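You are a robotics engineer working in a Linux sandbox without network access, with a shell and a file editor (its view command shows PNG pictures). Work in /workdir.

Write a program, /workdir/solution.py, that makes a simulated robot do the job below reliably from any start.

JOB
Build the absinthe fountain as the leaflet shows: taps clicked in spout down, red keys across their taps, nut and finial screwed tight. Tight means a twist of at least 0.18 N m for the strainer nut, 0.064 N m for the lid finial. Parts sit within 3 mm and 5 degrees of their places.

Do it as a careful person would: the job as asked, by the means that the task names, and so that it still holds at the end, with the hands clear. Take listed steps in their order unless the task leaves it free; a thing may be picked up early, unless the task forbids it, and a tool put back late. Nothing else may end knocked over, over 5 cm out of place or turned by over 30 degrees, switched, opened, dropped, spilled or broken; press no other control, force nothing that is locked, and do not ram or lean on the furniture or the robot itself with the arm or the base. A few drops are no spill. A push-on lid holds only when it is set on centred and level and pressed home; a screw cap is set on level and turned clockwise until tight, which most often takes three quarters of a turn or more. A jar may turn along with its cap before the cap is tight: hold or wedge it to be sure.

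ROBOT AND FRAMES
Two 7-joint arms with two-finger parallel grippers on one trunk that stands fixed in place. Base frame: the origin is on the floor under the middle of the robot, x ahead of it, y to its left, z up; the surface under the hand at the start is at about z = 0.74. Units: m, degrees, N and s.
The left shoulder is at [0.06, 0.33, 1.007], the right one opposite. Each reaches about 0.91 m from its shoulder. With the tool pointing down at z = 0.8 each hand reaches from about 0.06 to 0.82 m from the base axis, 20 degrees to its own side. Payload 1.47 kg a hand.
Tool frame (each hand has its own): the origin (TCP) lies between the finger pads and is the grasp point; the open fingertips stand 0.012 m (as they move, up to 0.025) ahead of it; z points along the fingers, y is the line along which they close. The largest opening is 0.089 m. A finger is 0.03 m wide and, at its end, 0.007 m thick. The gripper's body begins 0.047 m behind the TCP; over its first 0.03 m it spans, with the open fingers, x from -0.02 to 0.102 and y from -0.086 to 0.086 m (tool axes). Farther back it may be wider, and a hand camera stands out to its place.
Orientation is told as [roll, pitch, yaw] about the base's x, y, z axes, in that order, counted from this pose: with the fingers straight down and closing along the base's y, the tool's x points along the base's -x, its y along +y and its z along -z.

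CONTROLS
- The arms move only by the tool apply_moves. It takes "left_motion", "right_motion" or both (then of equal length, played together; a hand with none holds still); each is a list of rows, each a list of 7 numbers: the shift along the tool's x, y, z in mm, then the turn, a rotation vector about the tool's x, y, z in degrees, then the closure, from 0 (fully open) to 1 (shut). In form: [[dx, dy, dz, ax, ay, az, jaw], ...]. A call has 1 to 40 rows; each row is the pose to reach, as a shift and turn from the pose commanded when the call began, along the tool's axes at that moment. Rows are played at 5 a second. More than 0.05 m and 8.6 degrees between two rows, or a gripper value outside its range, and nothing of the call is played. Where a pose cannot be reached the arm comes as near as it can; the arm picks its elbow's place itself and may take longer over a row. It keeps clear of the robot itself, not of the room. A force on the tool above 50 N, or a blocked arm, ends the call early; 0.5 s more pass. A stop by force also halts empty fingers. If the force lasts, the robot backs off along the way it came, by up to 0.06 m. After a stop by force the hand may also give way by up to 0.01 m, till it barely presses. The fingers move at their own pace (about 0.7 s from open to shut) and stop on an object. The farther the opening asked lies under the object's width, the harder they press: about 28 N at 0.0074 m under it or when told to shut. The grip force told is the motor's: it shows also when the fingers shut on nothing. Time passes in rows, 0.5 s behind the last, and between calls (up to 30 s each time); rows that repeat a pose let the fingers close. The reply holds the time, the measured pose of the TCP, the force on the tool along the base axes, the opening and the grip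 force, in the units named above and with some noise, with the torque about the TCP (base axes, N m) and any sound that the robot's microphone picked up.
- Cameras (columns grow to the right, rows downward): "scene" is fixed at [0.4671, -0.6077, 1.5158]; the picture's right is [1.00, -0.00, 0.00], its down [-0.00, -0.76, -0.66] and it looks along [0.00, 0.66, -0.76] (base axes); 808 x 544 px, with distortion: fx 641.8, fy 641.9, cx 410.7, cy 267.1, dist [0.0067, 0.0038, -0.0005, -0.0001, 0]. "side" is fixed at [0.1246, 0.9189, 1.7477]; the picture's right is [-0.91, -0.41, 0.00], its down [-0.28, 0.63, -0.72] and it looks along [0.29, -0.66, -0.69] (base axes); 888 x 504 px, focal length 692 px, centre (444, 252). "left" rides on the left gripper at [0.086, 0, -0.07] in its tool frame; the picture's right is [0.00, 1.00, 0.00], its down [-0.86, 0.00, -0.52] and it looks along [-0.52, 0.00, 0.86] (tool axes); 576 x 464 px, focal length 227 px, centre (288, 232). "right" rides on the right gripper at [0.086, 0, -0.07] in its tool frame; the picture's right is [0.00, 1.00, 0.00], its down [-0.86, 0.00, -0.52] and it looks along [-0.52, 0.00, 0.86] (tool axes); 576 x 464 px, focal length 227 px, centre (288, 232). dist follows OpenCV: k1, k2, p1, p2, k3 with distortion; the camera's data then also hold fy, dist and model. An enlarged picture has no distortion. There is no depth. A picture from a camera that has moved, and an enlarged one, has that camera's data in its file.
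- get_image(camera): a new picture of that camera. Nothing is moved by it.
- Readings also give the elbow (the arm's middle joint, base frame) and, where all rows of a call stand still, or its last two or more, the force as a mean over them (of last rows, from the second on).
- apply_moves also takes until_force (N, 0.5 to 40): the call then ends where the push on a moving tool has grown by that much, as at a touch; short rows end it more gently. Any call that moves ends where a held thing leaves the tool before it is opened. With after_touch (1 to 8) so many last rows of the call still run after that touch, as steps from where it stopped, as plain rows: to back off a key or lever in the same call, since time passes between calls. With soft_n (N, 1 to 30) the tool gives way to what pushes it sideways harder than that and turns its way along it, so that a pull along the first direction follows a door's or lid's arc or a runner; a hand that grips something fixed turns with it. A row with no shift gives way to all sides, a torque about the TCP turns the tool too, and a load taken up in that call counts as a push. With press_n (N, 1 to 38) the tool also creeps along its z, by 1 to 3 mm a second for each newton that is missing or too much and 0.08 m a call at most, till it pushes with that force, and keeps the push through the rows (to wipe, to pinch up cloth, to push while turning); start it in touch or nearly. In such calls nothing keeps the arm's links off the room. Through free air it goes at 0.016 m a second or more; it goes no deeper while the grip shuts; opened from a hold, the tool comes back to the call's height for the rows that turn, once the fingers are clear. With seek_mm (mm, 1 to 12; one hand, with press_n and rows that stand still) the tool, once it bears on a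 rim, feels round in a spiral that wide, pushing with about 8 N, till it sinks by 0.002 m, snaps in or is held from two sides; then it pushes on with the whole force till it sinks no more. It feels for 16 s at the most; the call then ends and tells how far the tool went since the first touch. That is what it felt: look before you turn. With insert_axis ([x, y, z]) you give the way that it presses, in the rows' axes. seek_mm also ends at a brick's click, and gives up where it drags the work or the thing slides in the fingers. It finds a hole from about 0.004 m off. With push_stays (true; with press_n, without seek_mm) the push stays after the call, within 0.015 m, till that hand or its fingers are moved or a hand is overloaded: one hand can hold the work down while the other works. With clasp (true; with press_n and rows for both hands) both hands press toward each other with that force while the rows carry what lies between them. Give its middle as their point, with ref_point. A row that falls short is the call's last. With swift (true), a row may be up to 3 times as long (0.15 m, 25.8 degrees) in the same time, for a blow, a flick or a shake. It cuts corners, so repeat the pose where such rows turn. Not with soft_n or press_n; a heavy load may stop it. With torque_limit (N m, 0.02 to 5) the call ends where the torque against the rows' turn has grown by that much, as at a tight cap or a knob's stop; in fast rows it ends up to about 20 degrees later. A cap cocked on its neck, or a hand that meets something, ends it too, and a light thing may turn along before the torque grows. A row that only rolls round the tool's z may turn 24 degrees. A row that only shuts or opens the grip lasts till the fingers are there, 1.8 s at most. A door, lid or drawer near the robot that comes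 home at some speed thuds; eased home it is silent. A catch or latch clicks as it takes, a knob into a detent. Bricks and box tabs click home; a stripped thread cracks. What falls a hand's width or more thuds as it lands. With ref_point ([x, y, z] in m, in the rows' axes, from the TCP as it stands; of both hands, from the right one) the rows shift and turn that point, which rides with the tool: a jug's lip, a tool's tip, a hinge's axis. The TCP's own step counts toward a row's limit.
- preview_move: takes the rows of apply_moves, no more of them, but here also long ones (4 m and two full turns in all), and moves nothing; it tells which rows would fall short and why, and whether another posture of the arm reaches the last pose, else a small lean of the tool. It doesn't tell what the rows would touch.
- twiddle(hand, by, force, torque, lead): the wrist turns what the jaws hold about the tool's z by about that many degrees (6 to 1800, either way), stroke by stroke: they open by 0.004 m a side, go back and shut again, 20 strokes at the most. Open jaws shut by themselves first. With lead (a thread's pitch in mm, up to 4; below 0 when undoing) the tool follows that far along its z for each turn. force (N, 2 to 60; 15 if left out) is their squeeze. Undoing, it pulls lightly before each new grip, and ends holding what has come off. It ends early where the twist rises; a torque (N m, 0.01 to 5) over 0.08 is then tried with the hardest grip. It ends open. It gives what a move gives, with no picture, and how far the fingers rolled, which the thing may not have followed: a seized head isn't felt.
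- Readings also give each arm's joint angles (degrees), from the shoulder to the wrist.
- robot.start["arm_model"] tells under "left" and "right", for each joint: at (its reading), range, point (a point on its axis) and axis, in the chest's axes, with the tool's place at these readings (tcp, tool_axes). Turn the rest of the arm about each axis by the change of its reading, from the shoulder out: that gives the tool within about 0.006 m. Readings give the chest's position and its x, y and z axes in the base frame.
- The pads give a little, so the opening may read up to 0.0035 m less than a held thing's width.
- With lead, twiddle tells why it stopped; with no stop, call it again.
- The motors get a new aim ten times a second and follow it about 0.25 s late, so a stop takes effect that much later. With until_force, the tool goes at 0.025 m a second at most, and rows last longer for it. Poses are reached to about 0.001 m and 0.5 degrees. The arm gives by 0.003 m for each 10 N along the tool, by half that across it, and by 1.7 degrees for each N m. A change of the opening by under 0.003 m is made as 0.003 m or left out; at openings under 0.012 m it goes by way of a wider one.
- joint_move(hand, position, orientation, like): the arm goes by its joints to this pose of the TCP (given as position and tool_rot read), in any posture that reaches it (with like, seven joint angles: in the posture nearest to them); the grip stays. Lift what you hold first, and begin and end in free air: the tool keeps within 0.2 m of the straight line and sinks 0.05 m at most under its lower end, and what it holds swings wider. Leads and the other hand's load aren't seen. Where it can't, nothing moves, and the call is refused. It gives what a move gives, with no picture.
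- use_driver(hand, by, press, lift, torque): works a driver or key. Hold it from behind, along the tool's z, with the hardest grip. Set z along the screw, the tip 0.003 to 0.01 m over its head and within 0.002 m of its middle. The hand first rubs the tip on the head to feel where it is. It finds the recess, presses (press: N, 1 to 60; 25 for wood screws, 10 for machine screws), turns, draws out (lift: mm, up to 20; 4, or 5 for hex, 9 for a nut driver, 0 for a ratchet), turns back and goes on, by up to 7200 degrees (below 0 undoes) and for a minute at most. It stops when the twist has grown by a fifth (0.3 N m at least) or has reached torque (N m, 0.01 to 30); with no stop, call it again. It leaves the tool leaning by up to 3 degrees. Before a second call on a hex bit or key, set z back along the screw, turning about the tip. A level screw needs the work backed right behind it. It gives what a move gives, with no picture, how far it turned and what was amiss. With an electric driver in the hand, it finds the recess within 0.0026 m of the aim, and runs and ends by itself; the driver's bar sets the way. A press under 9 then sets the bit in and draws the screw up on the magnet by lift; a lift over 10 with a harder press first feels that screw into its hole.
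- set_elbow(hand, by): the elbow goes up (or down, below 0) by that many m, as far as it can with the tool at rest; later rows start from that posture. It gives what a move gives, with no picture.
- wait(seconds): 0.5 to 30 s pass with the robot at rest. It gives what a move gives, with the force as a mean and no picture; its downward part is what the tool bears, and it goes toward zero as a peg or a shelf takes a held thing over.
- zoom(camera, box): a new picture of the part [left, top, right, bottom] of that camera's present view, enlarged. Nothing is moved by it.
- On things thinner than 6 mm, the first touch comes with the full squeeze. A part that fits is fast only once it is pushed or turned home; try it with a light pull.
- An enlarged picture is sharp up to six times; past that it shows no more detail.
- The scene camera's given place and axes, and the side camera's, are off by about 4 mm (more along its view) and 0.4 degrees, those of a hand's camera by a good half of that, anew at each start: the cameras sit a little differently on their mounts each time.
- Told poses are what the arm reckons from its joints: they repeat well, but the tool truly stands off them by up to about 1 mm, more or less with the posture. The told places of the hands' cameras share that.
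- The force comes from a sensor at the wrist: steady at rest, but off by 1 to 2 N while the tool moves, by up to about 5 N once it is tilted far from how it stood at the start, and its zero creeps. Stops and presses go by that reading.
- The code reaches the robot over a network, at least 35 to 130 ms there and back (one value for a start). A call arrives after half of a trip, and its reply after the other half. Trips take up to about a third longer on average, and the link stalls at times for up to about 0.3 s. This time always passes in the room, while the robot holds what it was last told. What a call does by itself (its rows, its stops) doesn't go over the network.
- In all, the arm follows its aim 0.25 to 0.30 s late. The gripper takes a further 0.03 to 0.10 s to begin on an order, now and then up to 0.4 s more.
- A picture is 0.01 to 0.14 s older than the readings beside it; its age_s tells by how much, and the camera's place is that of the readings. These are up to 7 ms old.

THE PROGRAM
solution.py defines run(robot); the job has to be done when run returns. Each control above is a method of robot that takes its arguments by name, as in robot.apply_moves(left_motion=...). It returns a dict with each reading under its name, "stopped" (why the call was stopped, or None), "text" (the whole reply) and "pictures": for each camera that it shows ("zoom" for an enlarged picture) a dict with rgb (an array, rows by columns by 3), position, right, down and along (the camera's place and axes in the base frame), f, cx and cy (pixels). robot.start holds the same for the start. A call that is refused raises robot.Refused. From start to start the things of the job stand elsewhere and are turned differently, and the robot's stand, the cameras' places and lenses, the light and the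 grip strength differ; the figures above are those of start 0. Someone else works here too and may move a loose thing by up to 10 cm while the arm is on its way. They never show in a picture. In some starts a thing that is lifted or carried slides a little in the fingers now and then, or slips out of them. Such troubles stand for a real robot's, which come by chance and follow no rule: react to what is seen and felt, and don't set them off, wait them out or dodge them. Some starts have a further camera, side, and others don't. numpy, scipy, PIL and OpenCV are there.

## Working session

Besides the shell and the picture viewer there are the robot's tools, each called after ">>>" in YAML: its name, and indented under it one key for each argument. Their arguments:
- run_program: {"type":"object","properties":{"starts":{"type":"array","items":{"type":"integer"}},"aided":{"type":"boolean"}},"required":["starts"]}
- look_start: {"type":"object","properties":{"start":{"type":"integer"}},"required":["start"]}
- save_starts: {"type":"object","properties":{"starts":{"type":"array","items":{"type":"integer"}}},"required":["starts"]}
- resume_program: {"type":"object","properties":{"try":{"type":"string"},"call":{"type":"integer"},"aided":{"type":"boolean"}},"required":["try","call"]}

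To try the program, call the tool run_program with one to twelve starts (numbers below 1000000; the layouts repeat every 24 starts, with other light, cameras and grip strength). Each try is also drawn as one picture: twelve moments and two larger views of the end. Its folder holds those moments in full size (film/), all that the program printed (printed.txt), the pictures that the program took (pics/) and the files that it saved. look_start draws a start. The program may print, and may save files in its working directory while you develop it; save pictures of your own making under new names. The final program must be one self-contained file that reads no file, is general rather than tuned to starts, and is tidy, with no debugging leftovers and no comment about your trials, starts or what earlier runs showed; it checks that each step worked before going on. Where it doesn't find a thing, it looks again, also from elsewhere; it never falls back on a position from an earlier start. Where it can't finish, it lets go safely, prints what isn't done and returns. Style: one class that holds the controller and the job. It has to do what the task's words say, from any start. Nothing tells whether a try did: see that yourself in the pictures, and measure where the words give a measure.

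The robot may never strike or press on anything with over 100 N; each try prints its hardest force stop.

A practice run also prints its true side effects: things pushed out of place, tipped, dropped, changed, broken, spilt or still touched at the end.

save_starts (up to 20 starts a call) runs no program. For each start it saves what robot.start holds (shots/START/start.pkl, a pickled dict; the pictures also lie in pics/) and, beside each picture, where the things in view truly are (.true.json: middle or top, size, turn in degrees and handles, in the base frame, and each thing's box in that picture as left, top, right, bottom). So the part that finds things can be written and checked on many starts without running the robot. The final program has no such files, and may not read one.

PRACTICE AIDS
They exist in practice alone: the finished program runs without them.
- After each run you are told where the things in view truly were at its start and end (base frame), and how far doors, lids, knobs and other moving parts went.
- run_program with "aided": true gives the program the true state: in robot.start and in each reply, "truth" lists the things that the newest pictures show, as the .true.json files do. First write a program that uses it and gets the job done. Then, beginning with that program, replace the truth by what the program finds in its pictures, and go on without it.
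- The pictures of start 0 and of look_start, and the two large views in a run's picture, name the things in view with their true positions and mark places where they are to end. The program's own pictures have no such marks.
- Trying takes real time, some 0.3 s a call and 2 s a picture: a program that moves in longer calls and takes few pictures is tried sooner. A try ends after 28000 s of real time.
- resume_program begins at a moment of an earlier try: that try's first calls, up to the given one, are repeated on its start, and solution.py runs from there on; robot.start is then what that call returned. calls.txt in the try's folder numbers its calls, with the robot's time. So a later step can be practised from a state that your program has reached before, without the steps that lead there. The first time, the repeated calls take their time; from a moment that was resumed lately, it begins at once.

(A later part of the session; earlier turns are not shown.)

```bash
cd /workdir; cat src/h_handling.py
```

```text
    # ------------------------------------------------------------ choosing how to get a thing to its seat

    def supports(self):
        """The things close over which the pads may have to reach: the holders, the fitted hub, and the seal if a key lies on it."""
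        keys = skin_of(*self.loose("key"))
        laden = [seal for seal in self.loose("seal") if (distance(solids_of(seal), keys) < 2 * MM).any()]
        return skin_of(*laden, *[thing for thing in self.things if "holder" in thing.kind or (thing.done and thing.kind == "hub")])

    def options(self, kind, chosen, place, way, without=None, extra=()):
        """The stances of both hands for these grips on a thing at this place."""
        return {key: stance for hand in HANDS
                for key, stance in stances(hand, chosen, place @ SYMMETRY[kind], way, self.world(hand, without, extra=extra)).items()}

    def holder(self, thing):
        return next((hand for hand, hold in self.held.items() if hold and hold.thing is thing), None)

    def picks(self, thing, places=(), extra=()):
        """The stances to pick a thing up with grips that also suit these places; for a held thing, the grip that it has.

        Where there is no other way, the pads come wide and askew, and turn the thing as they close.
        """
        hand = self.holder(thing)
        if hand:
            grip = Record(**{**vars(self.grips[hand]), "tool": np.linalg.inv(self.held[hand].offset)})
            return {(hand, id(grip)): Record(hand=hand, grip=grip, cost=0.0)}
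        for awkward, askew in ((False, 0), (True, 0), (False, 35), (False, -35)):
            chosen = grips(thing.kind, [thing.pose, *places], self.supports(), awkward)
            if askew:
                chosen = [Record(**{**vars(grip), "spare": 44}) for grip in chosen]
            place = about(middle(thing), askew) @ thing.pose
            found = self.options(thing.kind, chosen, place, LIFT, extra=extra)
            for stance in found.values():
                stance.turned, stance.askew = np.linalg.inv(thing.pose) @ place @ SYMMETRY[thing.kind][stance.index], askew
            if found:
                break
        return found

    def seatings(self, thing, chosen, seat):
        return self.options(thing.kind, chosen, place_of(seat), leads(seat), thing)

    def backed_seatings(self, thing, seats, chosen=None):
        """The stances at these seats, with these grips or any that the thing's shape allows, that leave room for any backing."""
        chosen = [choice.grips[0] for choice in grip_choices(thing.kind)] if chosen is None else chosen
        return [put for seat in seats for put in self.seatings(thing, chosen, seat).values()
                if self.with_backing(Record(thing=thing, seat=seat, put=put, cost=0))]

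    def choose(self, things, seats):
        """Shares the things out to the seats and gives the plan for the hardest pair; None if none can go straight there."""
        picks = [self.picks(thing) for thing in things]
        chosen = grips_of(stance for found in picks for stance in found.values())
        puts = [self.seatings(things[0], chosen, seat) for seat in seats]
        plans = {(i, j): pairs(picks[i], puts[j]) for i in range(len(things)) for j in range(len(seats))}
        hopeless = 50.0
        costs = np.full((len(things), len(seats)), hopeless)
        for (i, j), found in plans.items():
            for plan in found:
                plan.thing, plan.seat = things[i], seats[j]
                plan.cost += self.doubt * self.random.random()
                costs[i, j] = min(costs[i, j], plan.cost)

        @lru_cache(None)
        def best(pair):
            return cheapest([plan.cost for plan in plans[pair]], lambda k: self.with_backing(plans[pair][k]))

        while True:
            shared = sorted(zip(*linear_sum_assignment(costs)), key=lambda pair: -costs[pair])
            failed = next((pair for pair in shared if costs[pair] < hopeless and not best(pair)), None)
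            if not failed:
                return next(filter(None, map(best, shared)), None)
            costs[failed] = hopeless

    def stem_grips(self, low):
        """The grips low on the stem, or else those on the stud at its top."""
        return [grip for grip in grips("foot", [self.foot.pose], self.supports()) if (grip.width > 10) == low]

    def with_backing(self, plan):
        """The plan with, for a tap, a stance in which the other hand holds the stem against the push."""
        if plan.thing.kind != "tap":
            return plan
        hand = OTHER[plan.put.hand]
        askew = np.array([0, -15, 15, 180, 165, 195])
        places = pose(self.foot.pose[:3, 3], rot(2, heading(outward(plan.seat)) + 90 + askew))
        pusher = arm_skin(plan.put.hand, plan.put.joints[0], 20)
        plan.backing = easiest(stances(hand, self.stem_grips(False), places, [], self.world(hand, extra=[pusher])).values())
        if not plan.backing:
            return None
        plan.backing.place = places[plan.backing.index]
        plan.cost += plan.backing.cost
        return plan

    def free_spots(self, thing, count):
        """Places on the table with the most room round them, within easy reach and well off the fountain."""
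        grid = cells(((self.area[0, 0] + 0.06, 0.76), (max(self.area[1, 0] + 0.06, -0.42), 0.4)), 10 * MM, TABLE).reshape(-1, 3)
        others = np.vstack([self.clutter, skin_of(*[other for other in self.things if other is not thing])])
        space = cKDTree(others[:, :2]).query(grid[:, :2])[0] - np.ptp(SKINS[thing.kind]) / 2
        worth = np.minimum(space, 0.05) - 0.1 * np.linalg.norm(grid[:, :2] - (0.52, 0), axis=1)
        worth += np.minimum(np.linalg.norm(grid - self.foot.pose[:3, 3], axis=1) - 0.21, 0)
        worth[space < 12 * MM] = -np.inf
        spots = []
        while len(spots) < count and worth.max() > -np.inf:
            spots.append(grid[worth.argmax()])
            worth[np.linalg.norm(grid - spots[-1], axis=1) < 0.08] = -np.inf
        return spots

    def stopover(self, thing, seats, rest):
        """A plan to put the thing down in this rest, such that it can be picked up for one of the seats, if any are given."""
        kind, lying = thing.kind, resting(thing.kind, rest)
        level = pose(Z * TABLE) @ lying
        picks = self.picks(thing, [level])
        if not picks:
            return None
        puts = {(put.hand, id(put.grip)): put for put in self.backed_seatings(thing, seats, grips(kind, [level], self.supports()))}
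        if seats and not puts:
            return None
        yaws = [0] if rest[0] is UPRIGHT and len(SYMMETRY[kind]) > 4 else np.arange(0, 360, 30)
        plans = []
        for spot, yaw in product(self.free_spots(thing, 4), self.random.permutation(yaws)):
            place = pose(spot, rot(2, yaw)) @ lying
            onward = [plan.cost for plan in pairs(self.options(kind, grips_of(puts.values()), place, LIFT, thing), puts)] if seats else [0]
            for plan in pairs(picks, self.options(kind, grips_of(picks.values()), place, [shift(z=30)], thing)) if onward else ():
                plan.cost += min(onward) + self.doubt * self.random.random()
                plan.thing, plan.place = thing, place
                plans.append(plan)
            if len({id(plan.place) for plan in plans}) >= 3:
                break
        return min(plans, key=lambda plan: plan.cost, default=None)

    def relay(self, thing, seats):
        """A plan to pass the thing from a hand that can pick it up to the other, with a grip that suits one of the seats."""
        puts = self.backed_seatings(thing, seats)
        symmetry = SYMMETRY[thing.kind][::1 + 5 * (len(SYMMETRY[thing.kind]) > 4)]
        choices = [Record(pick=pick, put=put, turned=turned, tool=turned @ put.grip.tool)
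                   for pick, put, turned in product(self.picks(thing).values(), puts, symmetry) if pick.hand != put.hand]
        bounds = [c.pick.cost + c.pick.grip.cost + c.put.cost + c.put.grip.cost + 3 * (1 + c.pick.grip.tool[:3, 2] @ c.tool[:3, 2])
                  for c in choices]
        worlds = {hand: self.world(hand, thing) for hand in HANDS}
        places = pose(self.random.uniform((0.4, -0.12, TABLE + 0.14), (0.52, 0.12, TABLE + 0.22), (300, 3)),
                      Rotation.from_quat(self.random.normal(size=(300, 4))).as_matrix())
        found = []
        for i in np.argsort(bounds)[:600]:
            plan = choices[i]
            giver, taker = (plan.pick.hand, plan.pick.grip.tool, plan.pick.grip), (plan.put.hand, plan.tool, plan.put.grip)
            plan.cost = bounds[i] + crowding(between_hands(giver[1:], taker[1:]) - MM)
            plan.thing, plan.meeting = thing, plan.cost < np.inf and meet(giver, taker, places, worlds)
            if plan.meeting:
                found.append(plan)
            if len(found) >= 8:
                break
        return min(found, key=lambda plan: plan.cost + plan.meeting.cost, default=None)

    # ------------------------------------------------------------ handling

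    def grasp(self, hand, thing, grip, turned):
        """Closes a hand on a thing, which it regards as turned so."""
        self.close_on(hand, thing.pose @ turned @ grip.tool, grip)
        self.held[hand] = Record(thing=thing, offset=np.linalg.inv(grip.tool))

    def twirl(self, hand, thing, degrees):
        """Turns a thing on the table that is caught askew between the pads, as far as there is room."""
        centre = apply(self.tool(hand), (0, 0, 0.015))
        swing = arc(hand, self.joints(hand), centre, gripper(self.opening(hand))[12:], self.world(hand, thing))
        self.play({hand: swung(self.aim[hand], centre, 0, np.clip(degrees, swing.last, swing.first), 5)}, until_force=6)

    def take(self, plan):
        """Picks a thing up from the table, unless it is held. Tells whether it has it; a close look may call for another plan."""
        thing, hand = plan.thing, plan.pick.hand
        if self.held[hand]:
            return True
        self.approach(plan.pick)
        if not self.confirm(hand, thing):
            return False
        try:
            self.grasp(hand, thing, plan.pick.grip, plan.pick.turned)
        except Setback:
            if plan.pick.askew and not self.jaws[hand]:
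                self.twirl(hand, thing, plan.pick.askew)
            raise
        if self.move(hand, LIFT[0] @ self.aim[hand], step=6 * MM):
            raise Setback(f"the {thing.kind} doesn't lift freely")
        return True

    def put_down(self, plan):
        """Sets the held thing down on the table."""
        hand, thing = plan.put.hand, plan.thing
        self.travel(hand, plan.put.joints[-1])
        self.read_hold(hand, self.look_round(plan.put, [(thing, skin_of(thing))], skin_of(thing), 1))
        goal = plan.place @ SYMMETRY[thing.kind][plan.put.index] @ np.linalg.inv(self.held[hand].offset)
        self.move(hand, pose(Z * 8 * MM) @ goal, step=4 * MM, until_force=5)
        self.move(hand, pose(Z * -4 * MM) @ goal, step=MM, until_force=3)
        self.release(hand)
        thing.pose = plan.place

    def set_down(self, thing, seats=()):
        """Moves a thing to a free spot, upright if it can be, and fit to go on to one of the seats. Tells whether there is a way."""
        rests = [(UPRIGHT, 0)] + [rest for rest in RESTS[thing.kind] if rest[0] is not UPRIGHT]
        plan = next(filter(None, (self.stopover(thing, seats, rest) for rest in rests)), None)
        if plan and self.take(plan):
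            self.put_down(plan)
        return bool(plan)

    def lower(self, hand):
        """As a last resort, lowers what a hand holds onto a free spot, leaning as it is, and lets go."""
        thing = self.held[hand].thing
        for spot in self.free_spots(thing, 4):
            tools = about(spot, np.arange(0, 360, 30)) @ pose(spot + 0.16 * Z - middle(thing)) @ self.tool(hand)
            strain, joints = follow(hand, np.stack([tools, shift(z=-150) @ tools], 1))
            if strain.min() < np.inf and self.find_way(hand, joints[strain.argmin(), 0]):
                self.move(hand, shift(z=-170) @ self.aim[hand], step=3 * MM, until_force=3)
                self.release(hand)
                self.surveyed = False
                return
        raise Setback(f"there is no place to set the {thing.kind} down")

    def hand_over(self, thing, seats):
        """Picks a thing up and passes it to the other hand. Tells whether there is a way."""
        plan = self.relay(thing, seats)
        if plan and self.take(plan):
            give, accept = plan.meeting.give, plan.meeting.accept
            self.travel(give.hand, give.joints[0])
            self.approach(accept)
            self.read_hold(give.hand, [self.picture(hand, skin_of(thing)) for hand in HANDS])
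            self.grasp(accept.hand, thing, accept.grip, plan.turned)
            self.release(give.hand)
        return bool(plan)

    def make_way(self):
        """Parks the hands that hold nothing."""
        for hand in HANDS:
            if not self.held[hand]:
                self.park(hand)

    def fetch(self, kind):
        """Gets a thing of this kind into a hand, with a grip that suits a free seat, and gives the plan."""
        seats = seats_for(kind, self.fountain())
        for _ in range(6):
            self.make_way()
            things = list(filter(self.holder, self.loose(kind))) or self.loose(kind)
            if not things:
                raise Setback(f"no {kind} was found")
            plan = self.choose(things, seats)
            if plan:
                if self.take(plan):
                    return plan
            elif not self.backed_seatings(things[0], seats):
                raise Setback(f"no hand can get at the {kind}'s seat")
            elif not (any(self.set_down(thing, seats) or self.hand_over(thing, seats) for thing in things) or any(map(self.set_down, things))):
                raise Setback(f"no hand can get the {kind} to its seat")
        raise Setback(f"the {kind} won't lie so that it can be fitted")

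    def hemmed_in(self, thing, ghosts):
        """Whether a loose thing would be in the way of these things to come, or hard to get at beside them."""
        if np.linalg.norm((thing.pose - ghosts[0].pose)[:3, 3]) > 0.22:
            return False
        if distance(solids_of(ghosts[0]), skin_of(thing)).min() < 6 * MM:
            return True
        pick = easiest(self.picks(thing, extra=[skin_of(*ghosts)]).values())
        return not pick or pick.cost + pick.grip.cost > 6

    def draw_nearer(self, way):
        """Slides the foot over the table by its stem."""
        passed = [skin_of(*[thing for thing in self.things if not thing.built]) - way]
        stance = easiest(self.options("foot", self.stem_grips(True), self.foot.pose, [], extra=passed).values())
        if not stance or room_for(moved(pose(way), solids_of(self.foot)), self.world("left", self.foot)) < 3 * MM:
            return
        hand = stance.hand
        self.approach(stance)
        self.close_on(hand, stance.tool, stance.grip)
        self.drawn_nearer = True
        self.play({hand: between(stance.tool, pose(way + Z * MM) @ stance.tool, 3 * MM, 5)})
        self.relax(hand)
        self.relocate(self.foot, pose((self.tool(hand) - stance.tool)[:3, 3] * (1, 1, 0)) @ self.foot.pose)
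        self.release(hand)
        self.read_foot()

    def make_room(self):
        """Moves aside the parts that the fountain would hem in, and draws the foot nearer if its far side is out of reach."""
        far = self.foot.pose[0, 3] > 0.69 and not self.drawn_nearer and len(self.fountain()) == 1
        way = -X * 38 * MM * far
        ghosts = [make_thing(thing.kind, pose(way) @ thing.pose) for thing in self.fountain()]
        for kind in LEAFLET:
            ghosts += [make_thing(kind, place_of(seat)) for seat in seats_for(kind, ghosts)]
            for thing in self.loose(kind):
                self.make_way()
                if self.hemmed_in(thing, ghosts):
                    self.set_down(thing)
        if far:
            self.make_way()
            self.draw_nearer(way)
```

```bash
cd /workdir; cat src/i_seating.py src/j_job.py
```

```text
    # ------------------------------------------------------------ seating

    def seat_pose(self, plan, out=0.0):
        """The tool pose that has the held thing so many mm out from its seat."""
        return place_of(plan.seat, out) @ SYMMETRY[plan.thing.kind][plan.put.index] @ np.linalg.inv(self.held[plan.put.hand].offset)

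    def short(self, plan):
        """How many mm the held thing is short of its seat."""
        return (self.tool(plan.put.hand) - self.seat_pose(plan))[:3, 3] @ outward(plan.seat) / MM

    def meeting(self, thing, parent):
        """The points of a thing and of its parent that lie near each other, and the parent's solids there."""
        own, theirs = skin_of(thing), skin_of(parent)
        gaps = cKDTree(own).query(theirs)[0]
        theirs = theirs[gaps < gaps.min() + 45 * MM]
        gaps = cKDTree(theirs).query(own)[0]
        near = distance(solids_of(parent), theirs).min(1) < 3 * MM
        return own[gaps < gaps.min() + 30 * MM], theirs, SHAPES[parent.kind][near]

    def line_up(self, plan):
        """Brings the held thing before its seat and corrects it by what the cameras see.

        The bowl and the nut go by the hub, for the stud hardly shows through the glass.
        """
        hand, seat, thing = plan.put.hand, plan.seat, plan.thing
        hold, above = self.held[hand], self.aim[hand]
        parent = self.all("hub")[0] if thing.kind in ("bowl", "nut") else seat.parent
        if self.move(hand, self.seat_pose(plan, seat.hover + 2), step=4 * MM, until_force=4):
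            self.move(hand, above)
        for _ in range(3):
            own, theirs, solids = self.meeting(thing, parent)
            views = self.look_round(plan.put, [(thing, own), (parent, theirs)], np.vstack([skin_of(thing), theirs]), 2)
            self.read_hold(hand, views, parent, solids)
            if self.shaky(hand):
                raise Setback(f"the {thing.kind} has slid in the fingers")
            goal = self.seat_pose(plan, seat.hover)
            d, r = difference(thing.pose, goal @ hold.offset)
            self.move(hand, goal, step=4 * MM, swing=3)
            if np.linalg.norm(d) < 6 * MM and np.linalg.norm(r) < 5:
                return
        raise Setback(f"the {thing.kind} can't be lined up")

    def feed(self, plan, force, slack, out=-6.0):
        """Moves the held thing in till it meets this force. If that is over slack mm short of its seat, tries a little to each side."""
        hand, hold = plan.put.hand, self.held[plan.put.hand]
        across = np.linalg.svd(outward(plan.seat)[None])[2][1:]
        rings = np.vstack([np.zeros(3), circle(0.9 * MM, 0, MM), circle(1.8 * MM, 0, 1.1 * MM), np.zeros(3)])
        least, steps = np.inf, []
        while True:
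            self.move(hand, self.seat_pose(plan, out), step=2 * MM, until_force=force)
            short = self.short(plan)
            if short <= slack:
                return
            if short < least - 2.5:
                least, steps = short, list(np.diff(rings[:, :2], axis=0) @ across)
            if not steps:
                raise Setback(f"the {plan.thing.kind} stops {short:.0f} mm short of its seat")
            back = self.seat_pose(plan, short + 2.5)
            hold.offset = pose(-steps.pop(0) @ back[:3, :3]) @ hold.offset
            self.play({hand: [back, self.seat_pose(plan, short + 2.5)]})

    def draw_back(self, plan):
        """Draws the held thing back from its seat with no more than a light pull. Tells whether it came."""
        hand, seat = plan.put.hand, plan.seat
        for _ in range(2):
            left = seat.hover - self.short(plan)
            if left < 2 or not self.move(hand, pose(outward(seat) * left * MM) @ self.aim[hand], step=1.5 * MM, until_force=4):
                self.move(hand, pose(Z * seat.rise * MM) @ self.seat_pose(plan, seat.hover), step=5 * MM)
                return True
        return False

    def click_in(self, plan):
        """Pushes a tap into its socket till it snaps, while the other hand holds the stem against the push."""
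        hand, backing, out = plan.put.hand, plan.backing, outward(plan.seat)
        other, snaps = backing.hand, self.snaps
        self.feed(plan, 3, 8, 5)
        self.approach(backing)
        stud = skin_of(self.foot)
        body = self.standing(self.fountain(), self.foot.pose, (1, 1, 0), 1)
        self.measure([self.picture(other, stud[stud[:, 2] > TABLE + 0.14])], self.fountain(), [body])
        self.close_on(other, pose(body.pose[:3, 3], backing.place[:3, :3]) @ backing.grip.tool, backing.grip)
        start, zero = self.tool(hand), {h: self.force(h) for h in HANDS}
        for _ in range(40):
            push, brace = (self.force(h) - zero[h] for h in (hand, other))
            if self.snaps > snaps or push @ out > 44:
                break
            step = np.interp(push @ out, (25, 35), (1.5, 0.7)) * MM * out
            drift = (start - self.tool(hand))[:3, 3]
            steps = {hand: 0.7 * (drift - out * (drift @ out)) - step, other: 0.2 * MM * (0.86 * push + brace) + 0.7 * step * (push @ out > 2)}
            if self.play({h: [pose(steps[h]) @ self.aim[h]] * 2 for h in HANDS}):
                break
        self.relax(*HANDS)
        self.release(other)
        if self.snaps == snaps:
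            raise Setback("the tap doesn't click")

    def press(self, hand, rows, force, **options):
        """Plays rows while the hand pushes straight down."""
        self.play({hand: rows}, press_n=force, insert_axis=(-self.aim[hand][2, :3]).tolist(), **options)

    def start_thread(self, plan):
        """Sets a screwed part on its stud and gives it a first turn under a light push, so that the thread takes."""
        hand, thing = plan.put.hand, plan.thing
        self.feed(plan, 4, 13)
        self.park(OTHER[hand])
        centre = thing.pose[:3, 3]
        swing = arc(hand, self.joints(hand), centre, gripper(self.opening(hand)), self.world(hand))
        thing.turned = min(-swing.last, 30)
        self.press(hand, [self.aim[hand]] * 5, 4)
        self.press(hand, swung(self.aim[hand], centre, 0, -thing.turned, 7), 4)
        self.held[hand].offset = np.linalg.inv(self.tool(hand)) @ pose(thing.pose[:3, 3], place_of(plan.seat)[:3, :3])
        plan.put.index = 0
        if plan.seat.parent is self.foot and self.draw_back(plan):
            raise Setback(f"the {thing.kind}'s thread doesn't take")

    @contextmanager
    def fitting(self, plan):
        """Lets go of a thing once it is fitted. After a setback it takes the thing off again, unless it sits fast."""
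        thing, hand = plan.thing, plan.put.hand
        thing.built = False
        try:
            yield
        except Setback as setback:
            self.release(OTHER[hand])
            if not self.held[hand] or self.draw_back(plan):
                raise
            self.report(setback)
        thing.seat, thing.index, thing.built = plan.seat, plan.put.index, True
        self.release(hand)

    def approve(self, thing, stance=None, strict=True, proud=np.inf):
        """Checks by eye that a thing sits in its place, and no more than proud mm above it; if so, counts it as done.

        Keys are held to a closer limit while the bowl isn't in the way of setting them right.
        """
        gap, askew = self.inspect(thing, stance)
        high = (thing.pose - place_of(thing.seat))[2, 3] / MM
        keen = 2.3 if thing.kind == "key" and self.loose("bowl") else 3
        thing.done = max(gap, askew) < (keen if strict and not self.doubt else 4) and high < proud
        if thing.done:
            thing.pose = place_of(thing.seat) @ SYMMETRY[thing.kind][thing.index]
        self.report(f"the {thing.kind} {'sits' if thing.done else 'is off its seat'}: {gap:.1f} mm, {askew:.1f} degrees")
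        return thing.done

    def bring_home(self, plan):
        """Takes the held thing the last of the way."""
        if plan.thing.kind == "tap":
            self.click_in(plan)
        elif plan.thing.kind in THREADS:
            self.start_thread(plan)
        else:
            self.feed(plan, 6, 3.5 if plan.thing.kind in ("key", "lid") else 7)

    def put_on(self, kind):
        """Brings a part of this kind from the table to its seat."""
        plan = self.fetch(kind)
        self.travel(plan.put.hand, plan.put.joints[-1])
        with self.fitting(plan):
            self.line_up(plan)
            self.bring_home(plan)
        if kind not in THREADS:
            self.approve(plan.thing, None if kind == "key" else plan.put)

    def set_right(self, thing):
        """Grips a part that is off its seat and moves it there, or a good part of the way."""
        thing.pose, thing.index = thing.pose @ np.linalg.inv(SYMMETRY[thing.kind][thing.index]), 0
        out = max((thing.pose - place_of(thing.seat))[:3, 3] @ outward(thing.seat) / MM, 0)
        way = between(thing.pose, place_of(thing.seat, out), 1, 30)
        lead = way[0] @ np.linalg.inv(thing.pose)
        for awkward in (False, True):
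            put = easiest(self.options(thing.kind, grips(thing.kind, [thing.pose], self.supports(), awkward), thing.pose, [lead], thing).values())
            if put:
                break
        plan = put and self.with_backing(Record(thing=thing, seat=thing.seat, put=put, cost=0))
        if not plan:
            raise Setback(f"no hand can get at the {thing.kind}")
        self.approach(put)
        self.grasp(put.hand, thing, put.grip, SYMMETRY[thing.kind][put.index])
        with self.fitting(plan):
            self.move(put.hand, self.seat_pose(plan, out) if len(way) == 1 else lead @ self.aim[put.hand], step=2 * MM, swing=2, until_force=8)
            if len(way) == 1:
                self.bring_home(plan)

    def reseat(self, thing):
        """Looks at a part that may be off its seat, and sets it right while it is."""
        for attempt in range(5):
            if self.approve(thing, strict=attempt < 2):
                return
            self.make_way()
            self.set_right(thing)
        raise Setback(f"the {thing.kind} won't sit")

    # ------------------------------------------------------------ screwing

    def hub_drift(self):
        """How far the hub has turned since it was set in the middle of its play; infinite if that is more than the play allows."""
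        drift = np.inf if self.square is None else wrap(heading(self.foot.pose[:3, 0]) - self.square)
        return drift if abs(drift) < HUB_PLAY / 2 + 1 else np.inf

    def feel_play(self, stance, slack):
        """Pushes a spout to both ends of the hub's play. Gives the angle at which the hand stands then, and that of the middle."""
        hand, centre, at, ends = stance.hand, self.foot.pose[:3, 3], 0.0, []
        zero = self.mean_twist(hand, self.foot)
        for sense in (-1, 1):
            while sense * at < 18 and any(sense * (zero - feel(hand, self.foot)) < 0.16 for feel in (self.twist, self.mean_twist)):
                at += sense
                if self.play({hand: [about(centre, at) @ stance.tool] * 3}):
                    raise Setback(f"the {hand} hand was stopped at the spout")
            ends.append(wrap(heading(self.tool(hand)[:3, 3] - centre) - heading(stance.tool[:3, 3] - centre)))
        if ends[1] - ends[0] - slack < HUB_PLAY - 2.5:
            raise Setback("the hub doesn't turn freely")
        return at, ends[1] - slack / 2 - HUB_PLAY / 2

    def at_spout(self):
        """A stance with open pads round a spout from which the hand can swing about the stem."""
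        found, swings = [], about(self.foot.pose[:3, 3], np.array([-18, 18]))
        for tap in self.all("tap"):
            chosen = [grip for grip in grips("tap", [tap.pose], self.supports()) if grip.width < 10 and grip.tool[0, 2] > 0.6]
            found += self.options("tap", chosen, tap.pose @ shift(-5), swings, tap).values()
        if not found:
            raise Setback("no hand can get at a spout")
        return min(found, key=lambda stance: stance.cost + self.doubt * self.random.random())

    def square_hub(self):
        """The hub has play on the stem. Brings it to the middle of that."""
        centre, stance = self.foot.pose[:3, 3], self.at_spout()
        self.approach(stance)
        self.reach_round(stance.hand, stance.tool, stance.grip)
        slack = spout_slack(stance.grip)
        at, midway = self.feel_play(stance, slack) if self.hub_drift() == np.inf else (0.0, -self.hub_drift())
        for goal in (midway + np.sign(midway - at) * slack / 2, midway):
            self.play({stance.hand: swung(stance.tool, centre, at, goal, 1)})
            at = goal
        self.release(stance.hand)
        self.relocate(self.foot, about(centre, at) @ self.foot.pose)
        self.read_foot()
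        self.square = heading(self.foot.pose[:3, 0])
        self.report("the hub is in the middle of its play")

    def plan_turning(self, thing):
        """The stance that gives long strokes on a screwed part, with the hand as upright as can be."""
        place, found = place_of(thing.seat), []
        chosen = [above_base(grip) for grip in grips(thing.kind, [place], self.supports())]
        for hand in HANDS:
            world = self.world(hand, thing)
            for stance in stances(hand, chosen, place @ ROUND, [shift(z=10)], world).values():
                stance.arc = arc(hand, stance.joints[0], place[:3, 3], gripper(opening_for(stance.grip)), world)
                stance.cost += 400 / (stance.arc.first - stance.arc.last + 1) + angle(stance.tool[:3, 2], -Z) / 30
                stance.cost += self.doubt * self.random.random()
                stance.joints = np.vstack([stance.joints, stance.arc.postures[::2]])
                found.append(stance)
        best = easiest(found)
        if not best or best.arc.first - best.arc.last < 30:
            raise Setback(f"no hand has room to turn the {thing.kind}")
        return best

    def bear_down(self, hand, push):
        """Lowers the aim of a hand that grips something fixed till it pushes straight down so hard. Gives the shift."""
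        aim, tool, free, along = self.aim[hand], self.tool(hand), self.force(hand), self.aim[hand][:3, 2]
        for _ in range(5):
            missing = free + push * Z - self.force(hand)
            if np.linalg.norm(missing) < 1 + push / 10:
                break
            self.play({hand: [pose(-MM * (0.18 * missing + 0.35 * along * (along @ missing))) @ self.aim[hand]] * 3})
            if (tool - self.tool(hand))[2, 3] > 2 * MM:
                raise Setback(f"the {hand} hand slides down what it grips")
        return self.aim[hand] @ np.linalg.inv(aim)

    def turn_tight(self, stance, thing):
        """Turns a gripped part clockwise, stroke by stroke, till it is tight.

        The nut's stroke that draws it home goes through in one. The finial's strokes bear down, which keeps the lid from turning along.
        """
        hand, swing, thread = stance.hand, stance.arc, THREADS[thing.kind]
        tool, span, at, down = self.aim[hand], swing.first - swing.last, 0.0, np.eye(4)
        lead = max(span - thread.rush - thread.pull - 3, 25)
        met, idle, twists = False, [], []

        def jaws(opening):
            """Opens or shuts the jaws; the axis of the strokes gives way to the force that the grip brings."""
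            before = self.force(hand)
            self.set_jaws(hand, opening)
            return pose(0.15 * MM * (before - self.force(hand)) * (1 if opening else -1))

        def ease():
            if thread.push:
                self.play({hand: [about(thing.pose[:3, 3], at) @ tool] * 2})

        for _ in range(int(720 * thread.turns / span) + 12):
            ahead = 360 * thread.turns - thing.turned
            home = met or (thread.rush and -15 < ahead < lead + 5)
            if home:
                by = min(span, thread.pull if met else ahead + thread.rush)
            else:
                by = min(span, ahead - lead) if thread.rush and ahead > 0 else span
            near = met or ahead - by < 45
            if not (met and at - by >= swing.last):
                ease()
                change = jaws(opening_for(stance.grip))
                idle.append((1, at / 100, self.twist(hand, thing)))
                self.play({hand: swung(tool, thing.pose[:3, 3], at, swing.first, 22)}, swift=True)
                idle.append((1, swing.first / 100, self.twist(hand, thing)))
                change, at = jaws(0) @ change, swing.first
                tool, thing.pose = change @ tool, change @ thing.pose
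                self.check_grip(hand)
                down = self.bear_down(hand, thread.push if near else thread.push / 3)
            lower = shift(z=-thread.pitch * np.clip(ahead, 0, by) / 360)
            tool, thing.pose = lower @ tool, lower @ thing.pose
            options = {"swift": True} if home else {"torque_limit": 1.2 * thread.tight if near else 0.22}
            stopped = self.play({hand: [down @ row for row in swung(tool, thing.pose[:3, 3], at, at - by, 22 if home else 8.4)]}, **options)
            reached = heading(self.aim[hand][:3, :3] @ tool[0, :3])
            zero = np.linalg.lstsq(np.array(idle)[:, :2], np.array(idle)[:, 2], rcond=0.05)[0] @ (1, reached / 100)
            twist = self.twist(hand, thing) - zero
            thing.turned, at, twists = thing.turned + at - reached, reached, twists + [twist] if home else []
            if home and (twist > 1.1 * thread.tight + 0.04 or (len(twists) > 3 and np.mean(twists[-4:]) > thread.tight + 0.025)):
                self.report(f"the {thing.kind} is tight at {twist:.2f} N m")
                ease()
                return
            met = twist > 0.15 or (ahead - by < 45 and (stopped or twist > 0.3 * thread.tight + 0.025))
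        raise Setback(f"the {thing.kind} doesn't get tight")

    def tighten(self, thing):
        """Screws a part home that sits on its stud."""
        stance = self.plan_turning(thing)
        planned = place_of(thing.seat)[:3, 3]
        self.approach(stance)
        self.inspect(thing, stance)
        self.park(OTHER[stance.hand])
        self.close_on(stance.hand, pose(thing.pose[:3, 3] - planned) @ stance.tool, stance.grip)
        self.turn_tight(stance, thing)
        self.release(stance.hand)
        all_turns = thing.turned > 360 * THREADS[thing.kind].turns - 60
        if not self.approve(thing, stance, strict=False, proud=(1.4 if all_turns else 0.5) + self.doubt / 3):
            raise Setback(f"the {thing.kind} is tight before it is home")
        if not self.undone():
            for key in self.all("key"):
                key.done = False
        self.read_foot()

    # ------------------------------------------------------------ the job

    def undone(self):
        """The kinds of which a part is still to be fitted, in the leaflet's order."""
        return [kind for kind in LEAFLET if sum(thing.done for thing in self.all(kind)) < COUNT.get(kind, 1)]

    def free_hands(self, keep=None):
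        """Lets go of what is fixed, and sets down what is carried unless it is of the kind to keep and safely held."""
        for hand in HANDS:
            if not self.held[hand]:
                self.release(hand)
        for hand, hold in list(self.held.items()):
            if hold and (hold.thing.kind != keep or self.shaky(hand)):
                self.make_way()
                if self.doubt > 2 or not self.set_down(hold.thing):
                    self.lower(hand)

    def hub_is_due(self, kind):
        """Whether the hub is to be squared now: before the keys go in, and again before the nut clamps it if it has drifted."""
        if kind == "key":
            return self.square is None and len(self.loose("key")) == COUNT["key"]
        return kind == "nut" and not self.loose("nut") and abs(self.hub_drift()) > 3.8

    def step(self, kind):
        """Does the next thing that this kind needs."""
        unfinished = [thing for thing in self.all(kind) if thing.built and not thing.done]
        if not self.surveyed and not any(self.held.values()):
            self.survey()
            self.read_foot()
            self.surveyed = True
        elif self.hub_is_due(kind) and not any(self.held.values()) and self.doubt < 1.5:
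            self.make_way()
            self.square_hub()
        elif not unfinished:
            if len(self.fountain()) <= 3 and self.doubt < 1.5 and not any(self.held.values()):
                self.make_room()
            self.put_on(kind)
        else:
            self.make_way()
            (self.tighten if kind in THREADS else self.reseat)(unfinished[int(2 * self.doubt) % len(unfinished)])

    def build(self):
        """Works through the leaflet. After a setback it looks afresh and tries otherwise, till its patience with a part is spent."""
        setbacks = Counter()
        while self.undone():
            kind = self.undone()[0]
            part = kind, sum(thing.done for thing in self.things), sum(thing.built for thing in self.all("key"))
            if setbacks[part] >= 7:
                break
            self.doubt = 0.5 * setbacks[part]
            try:
                self.free_hands(keep=kind if setbacks[part] % 3 else None)
                self.step(kind)
            except MISHAPS as setback:
                self.report(setback)
                setbacks[part] += 1
                self.surveyed = False

    def stand_clear(self):
        """Frees and parks the hands, and tells how the job stands."""
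        for doubt, action in ((0, self.free_hands), (3, self.free_hands), (3, self.make_way)):
            self.doubt = doubt
            try:
                action()
            except MISHAPS as setback:
                self.report(setback)
        self.report("not done: " + ", ".join(self.undone()) if self.undone() else "the fountain is built")


def run(robot):
    builder = FountainBuilder(robot)
    try:
        builder.build()
    finally:
        builder.stand_clear()
```

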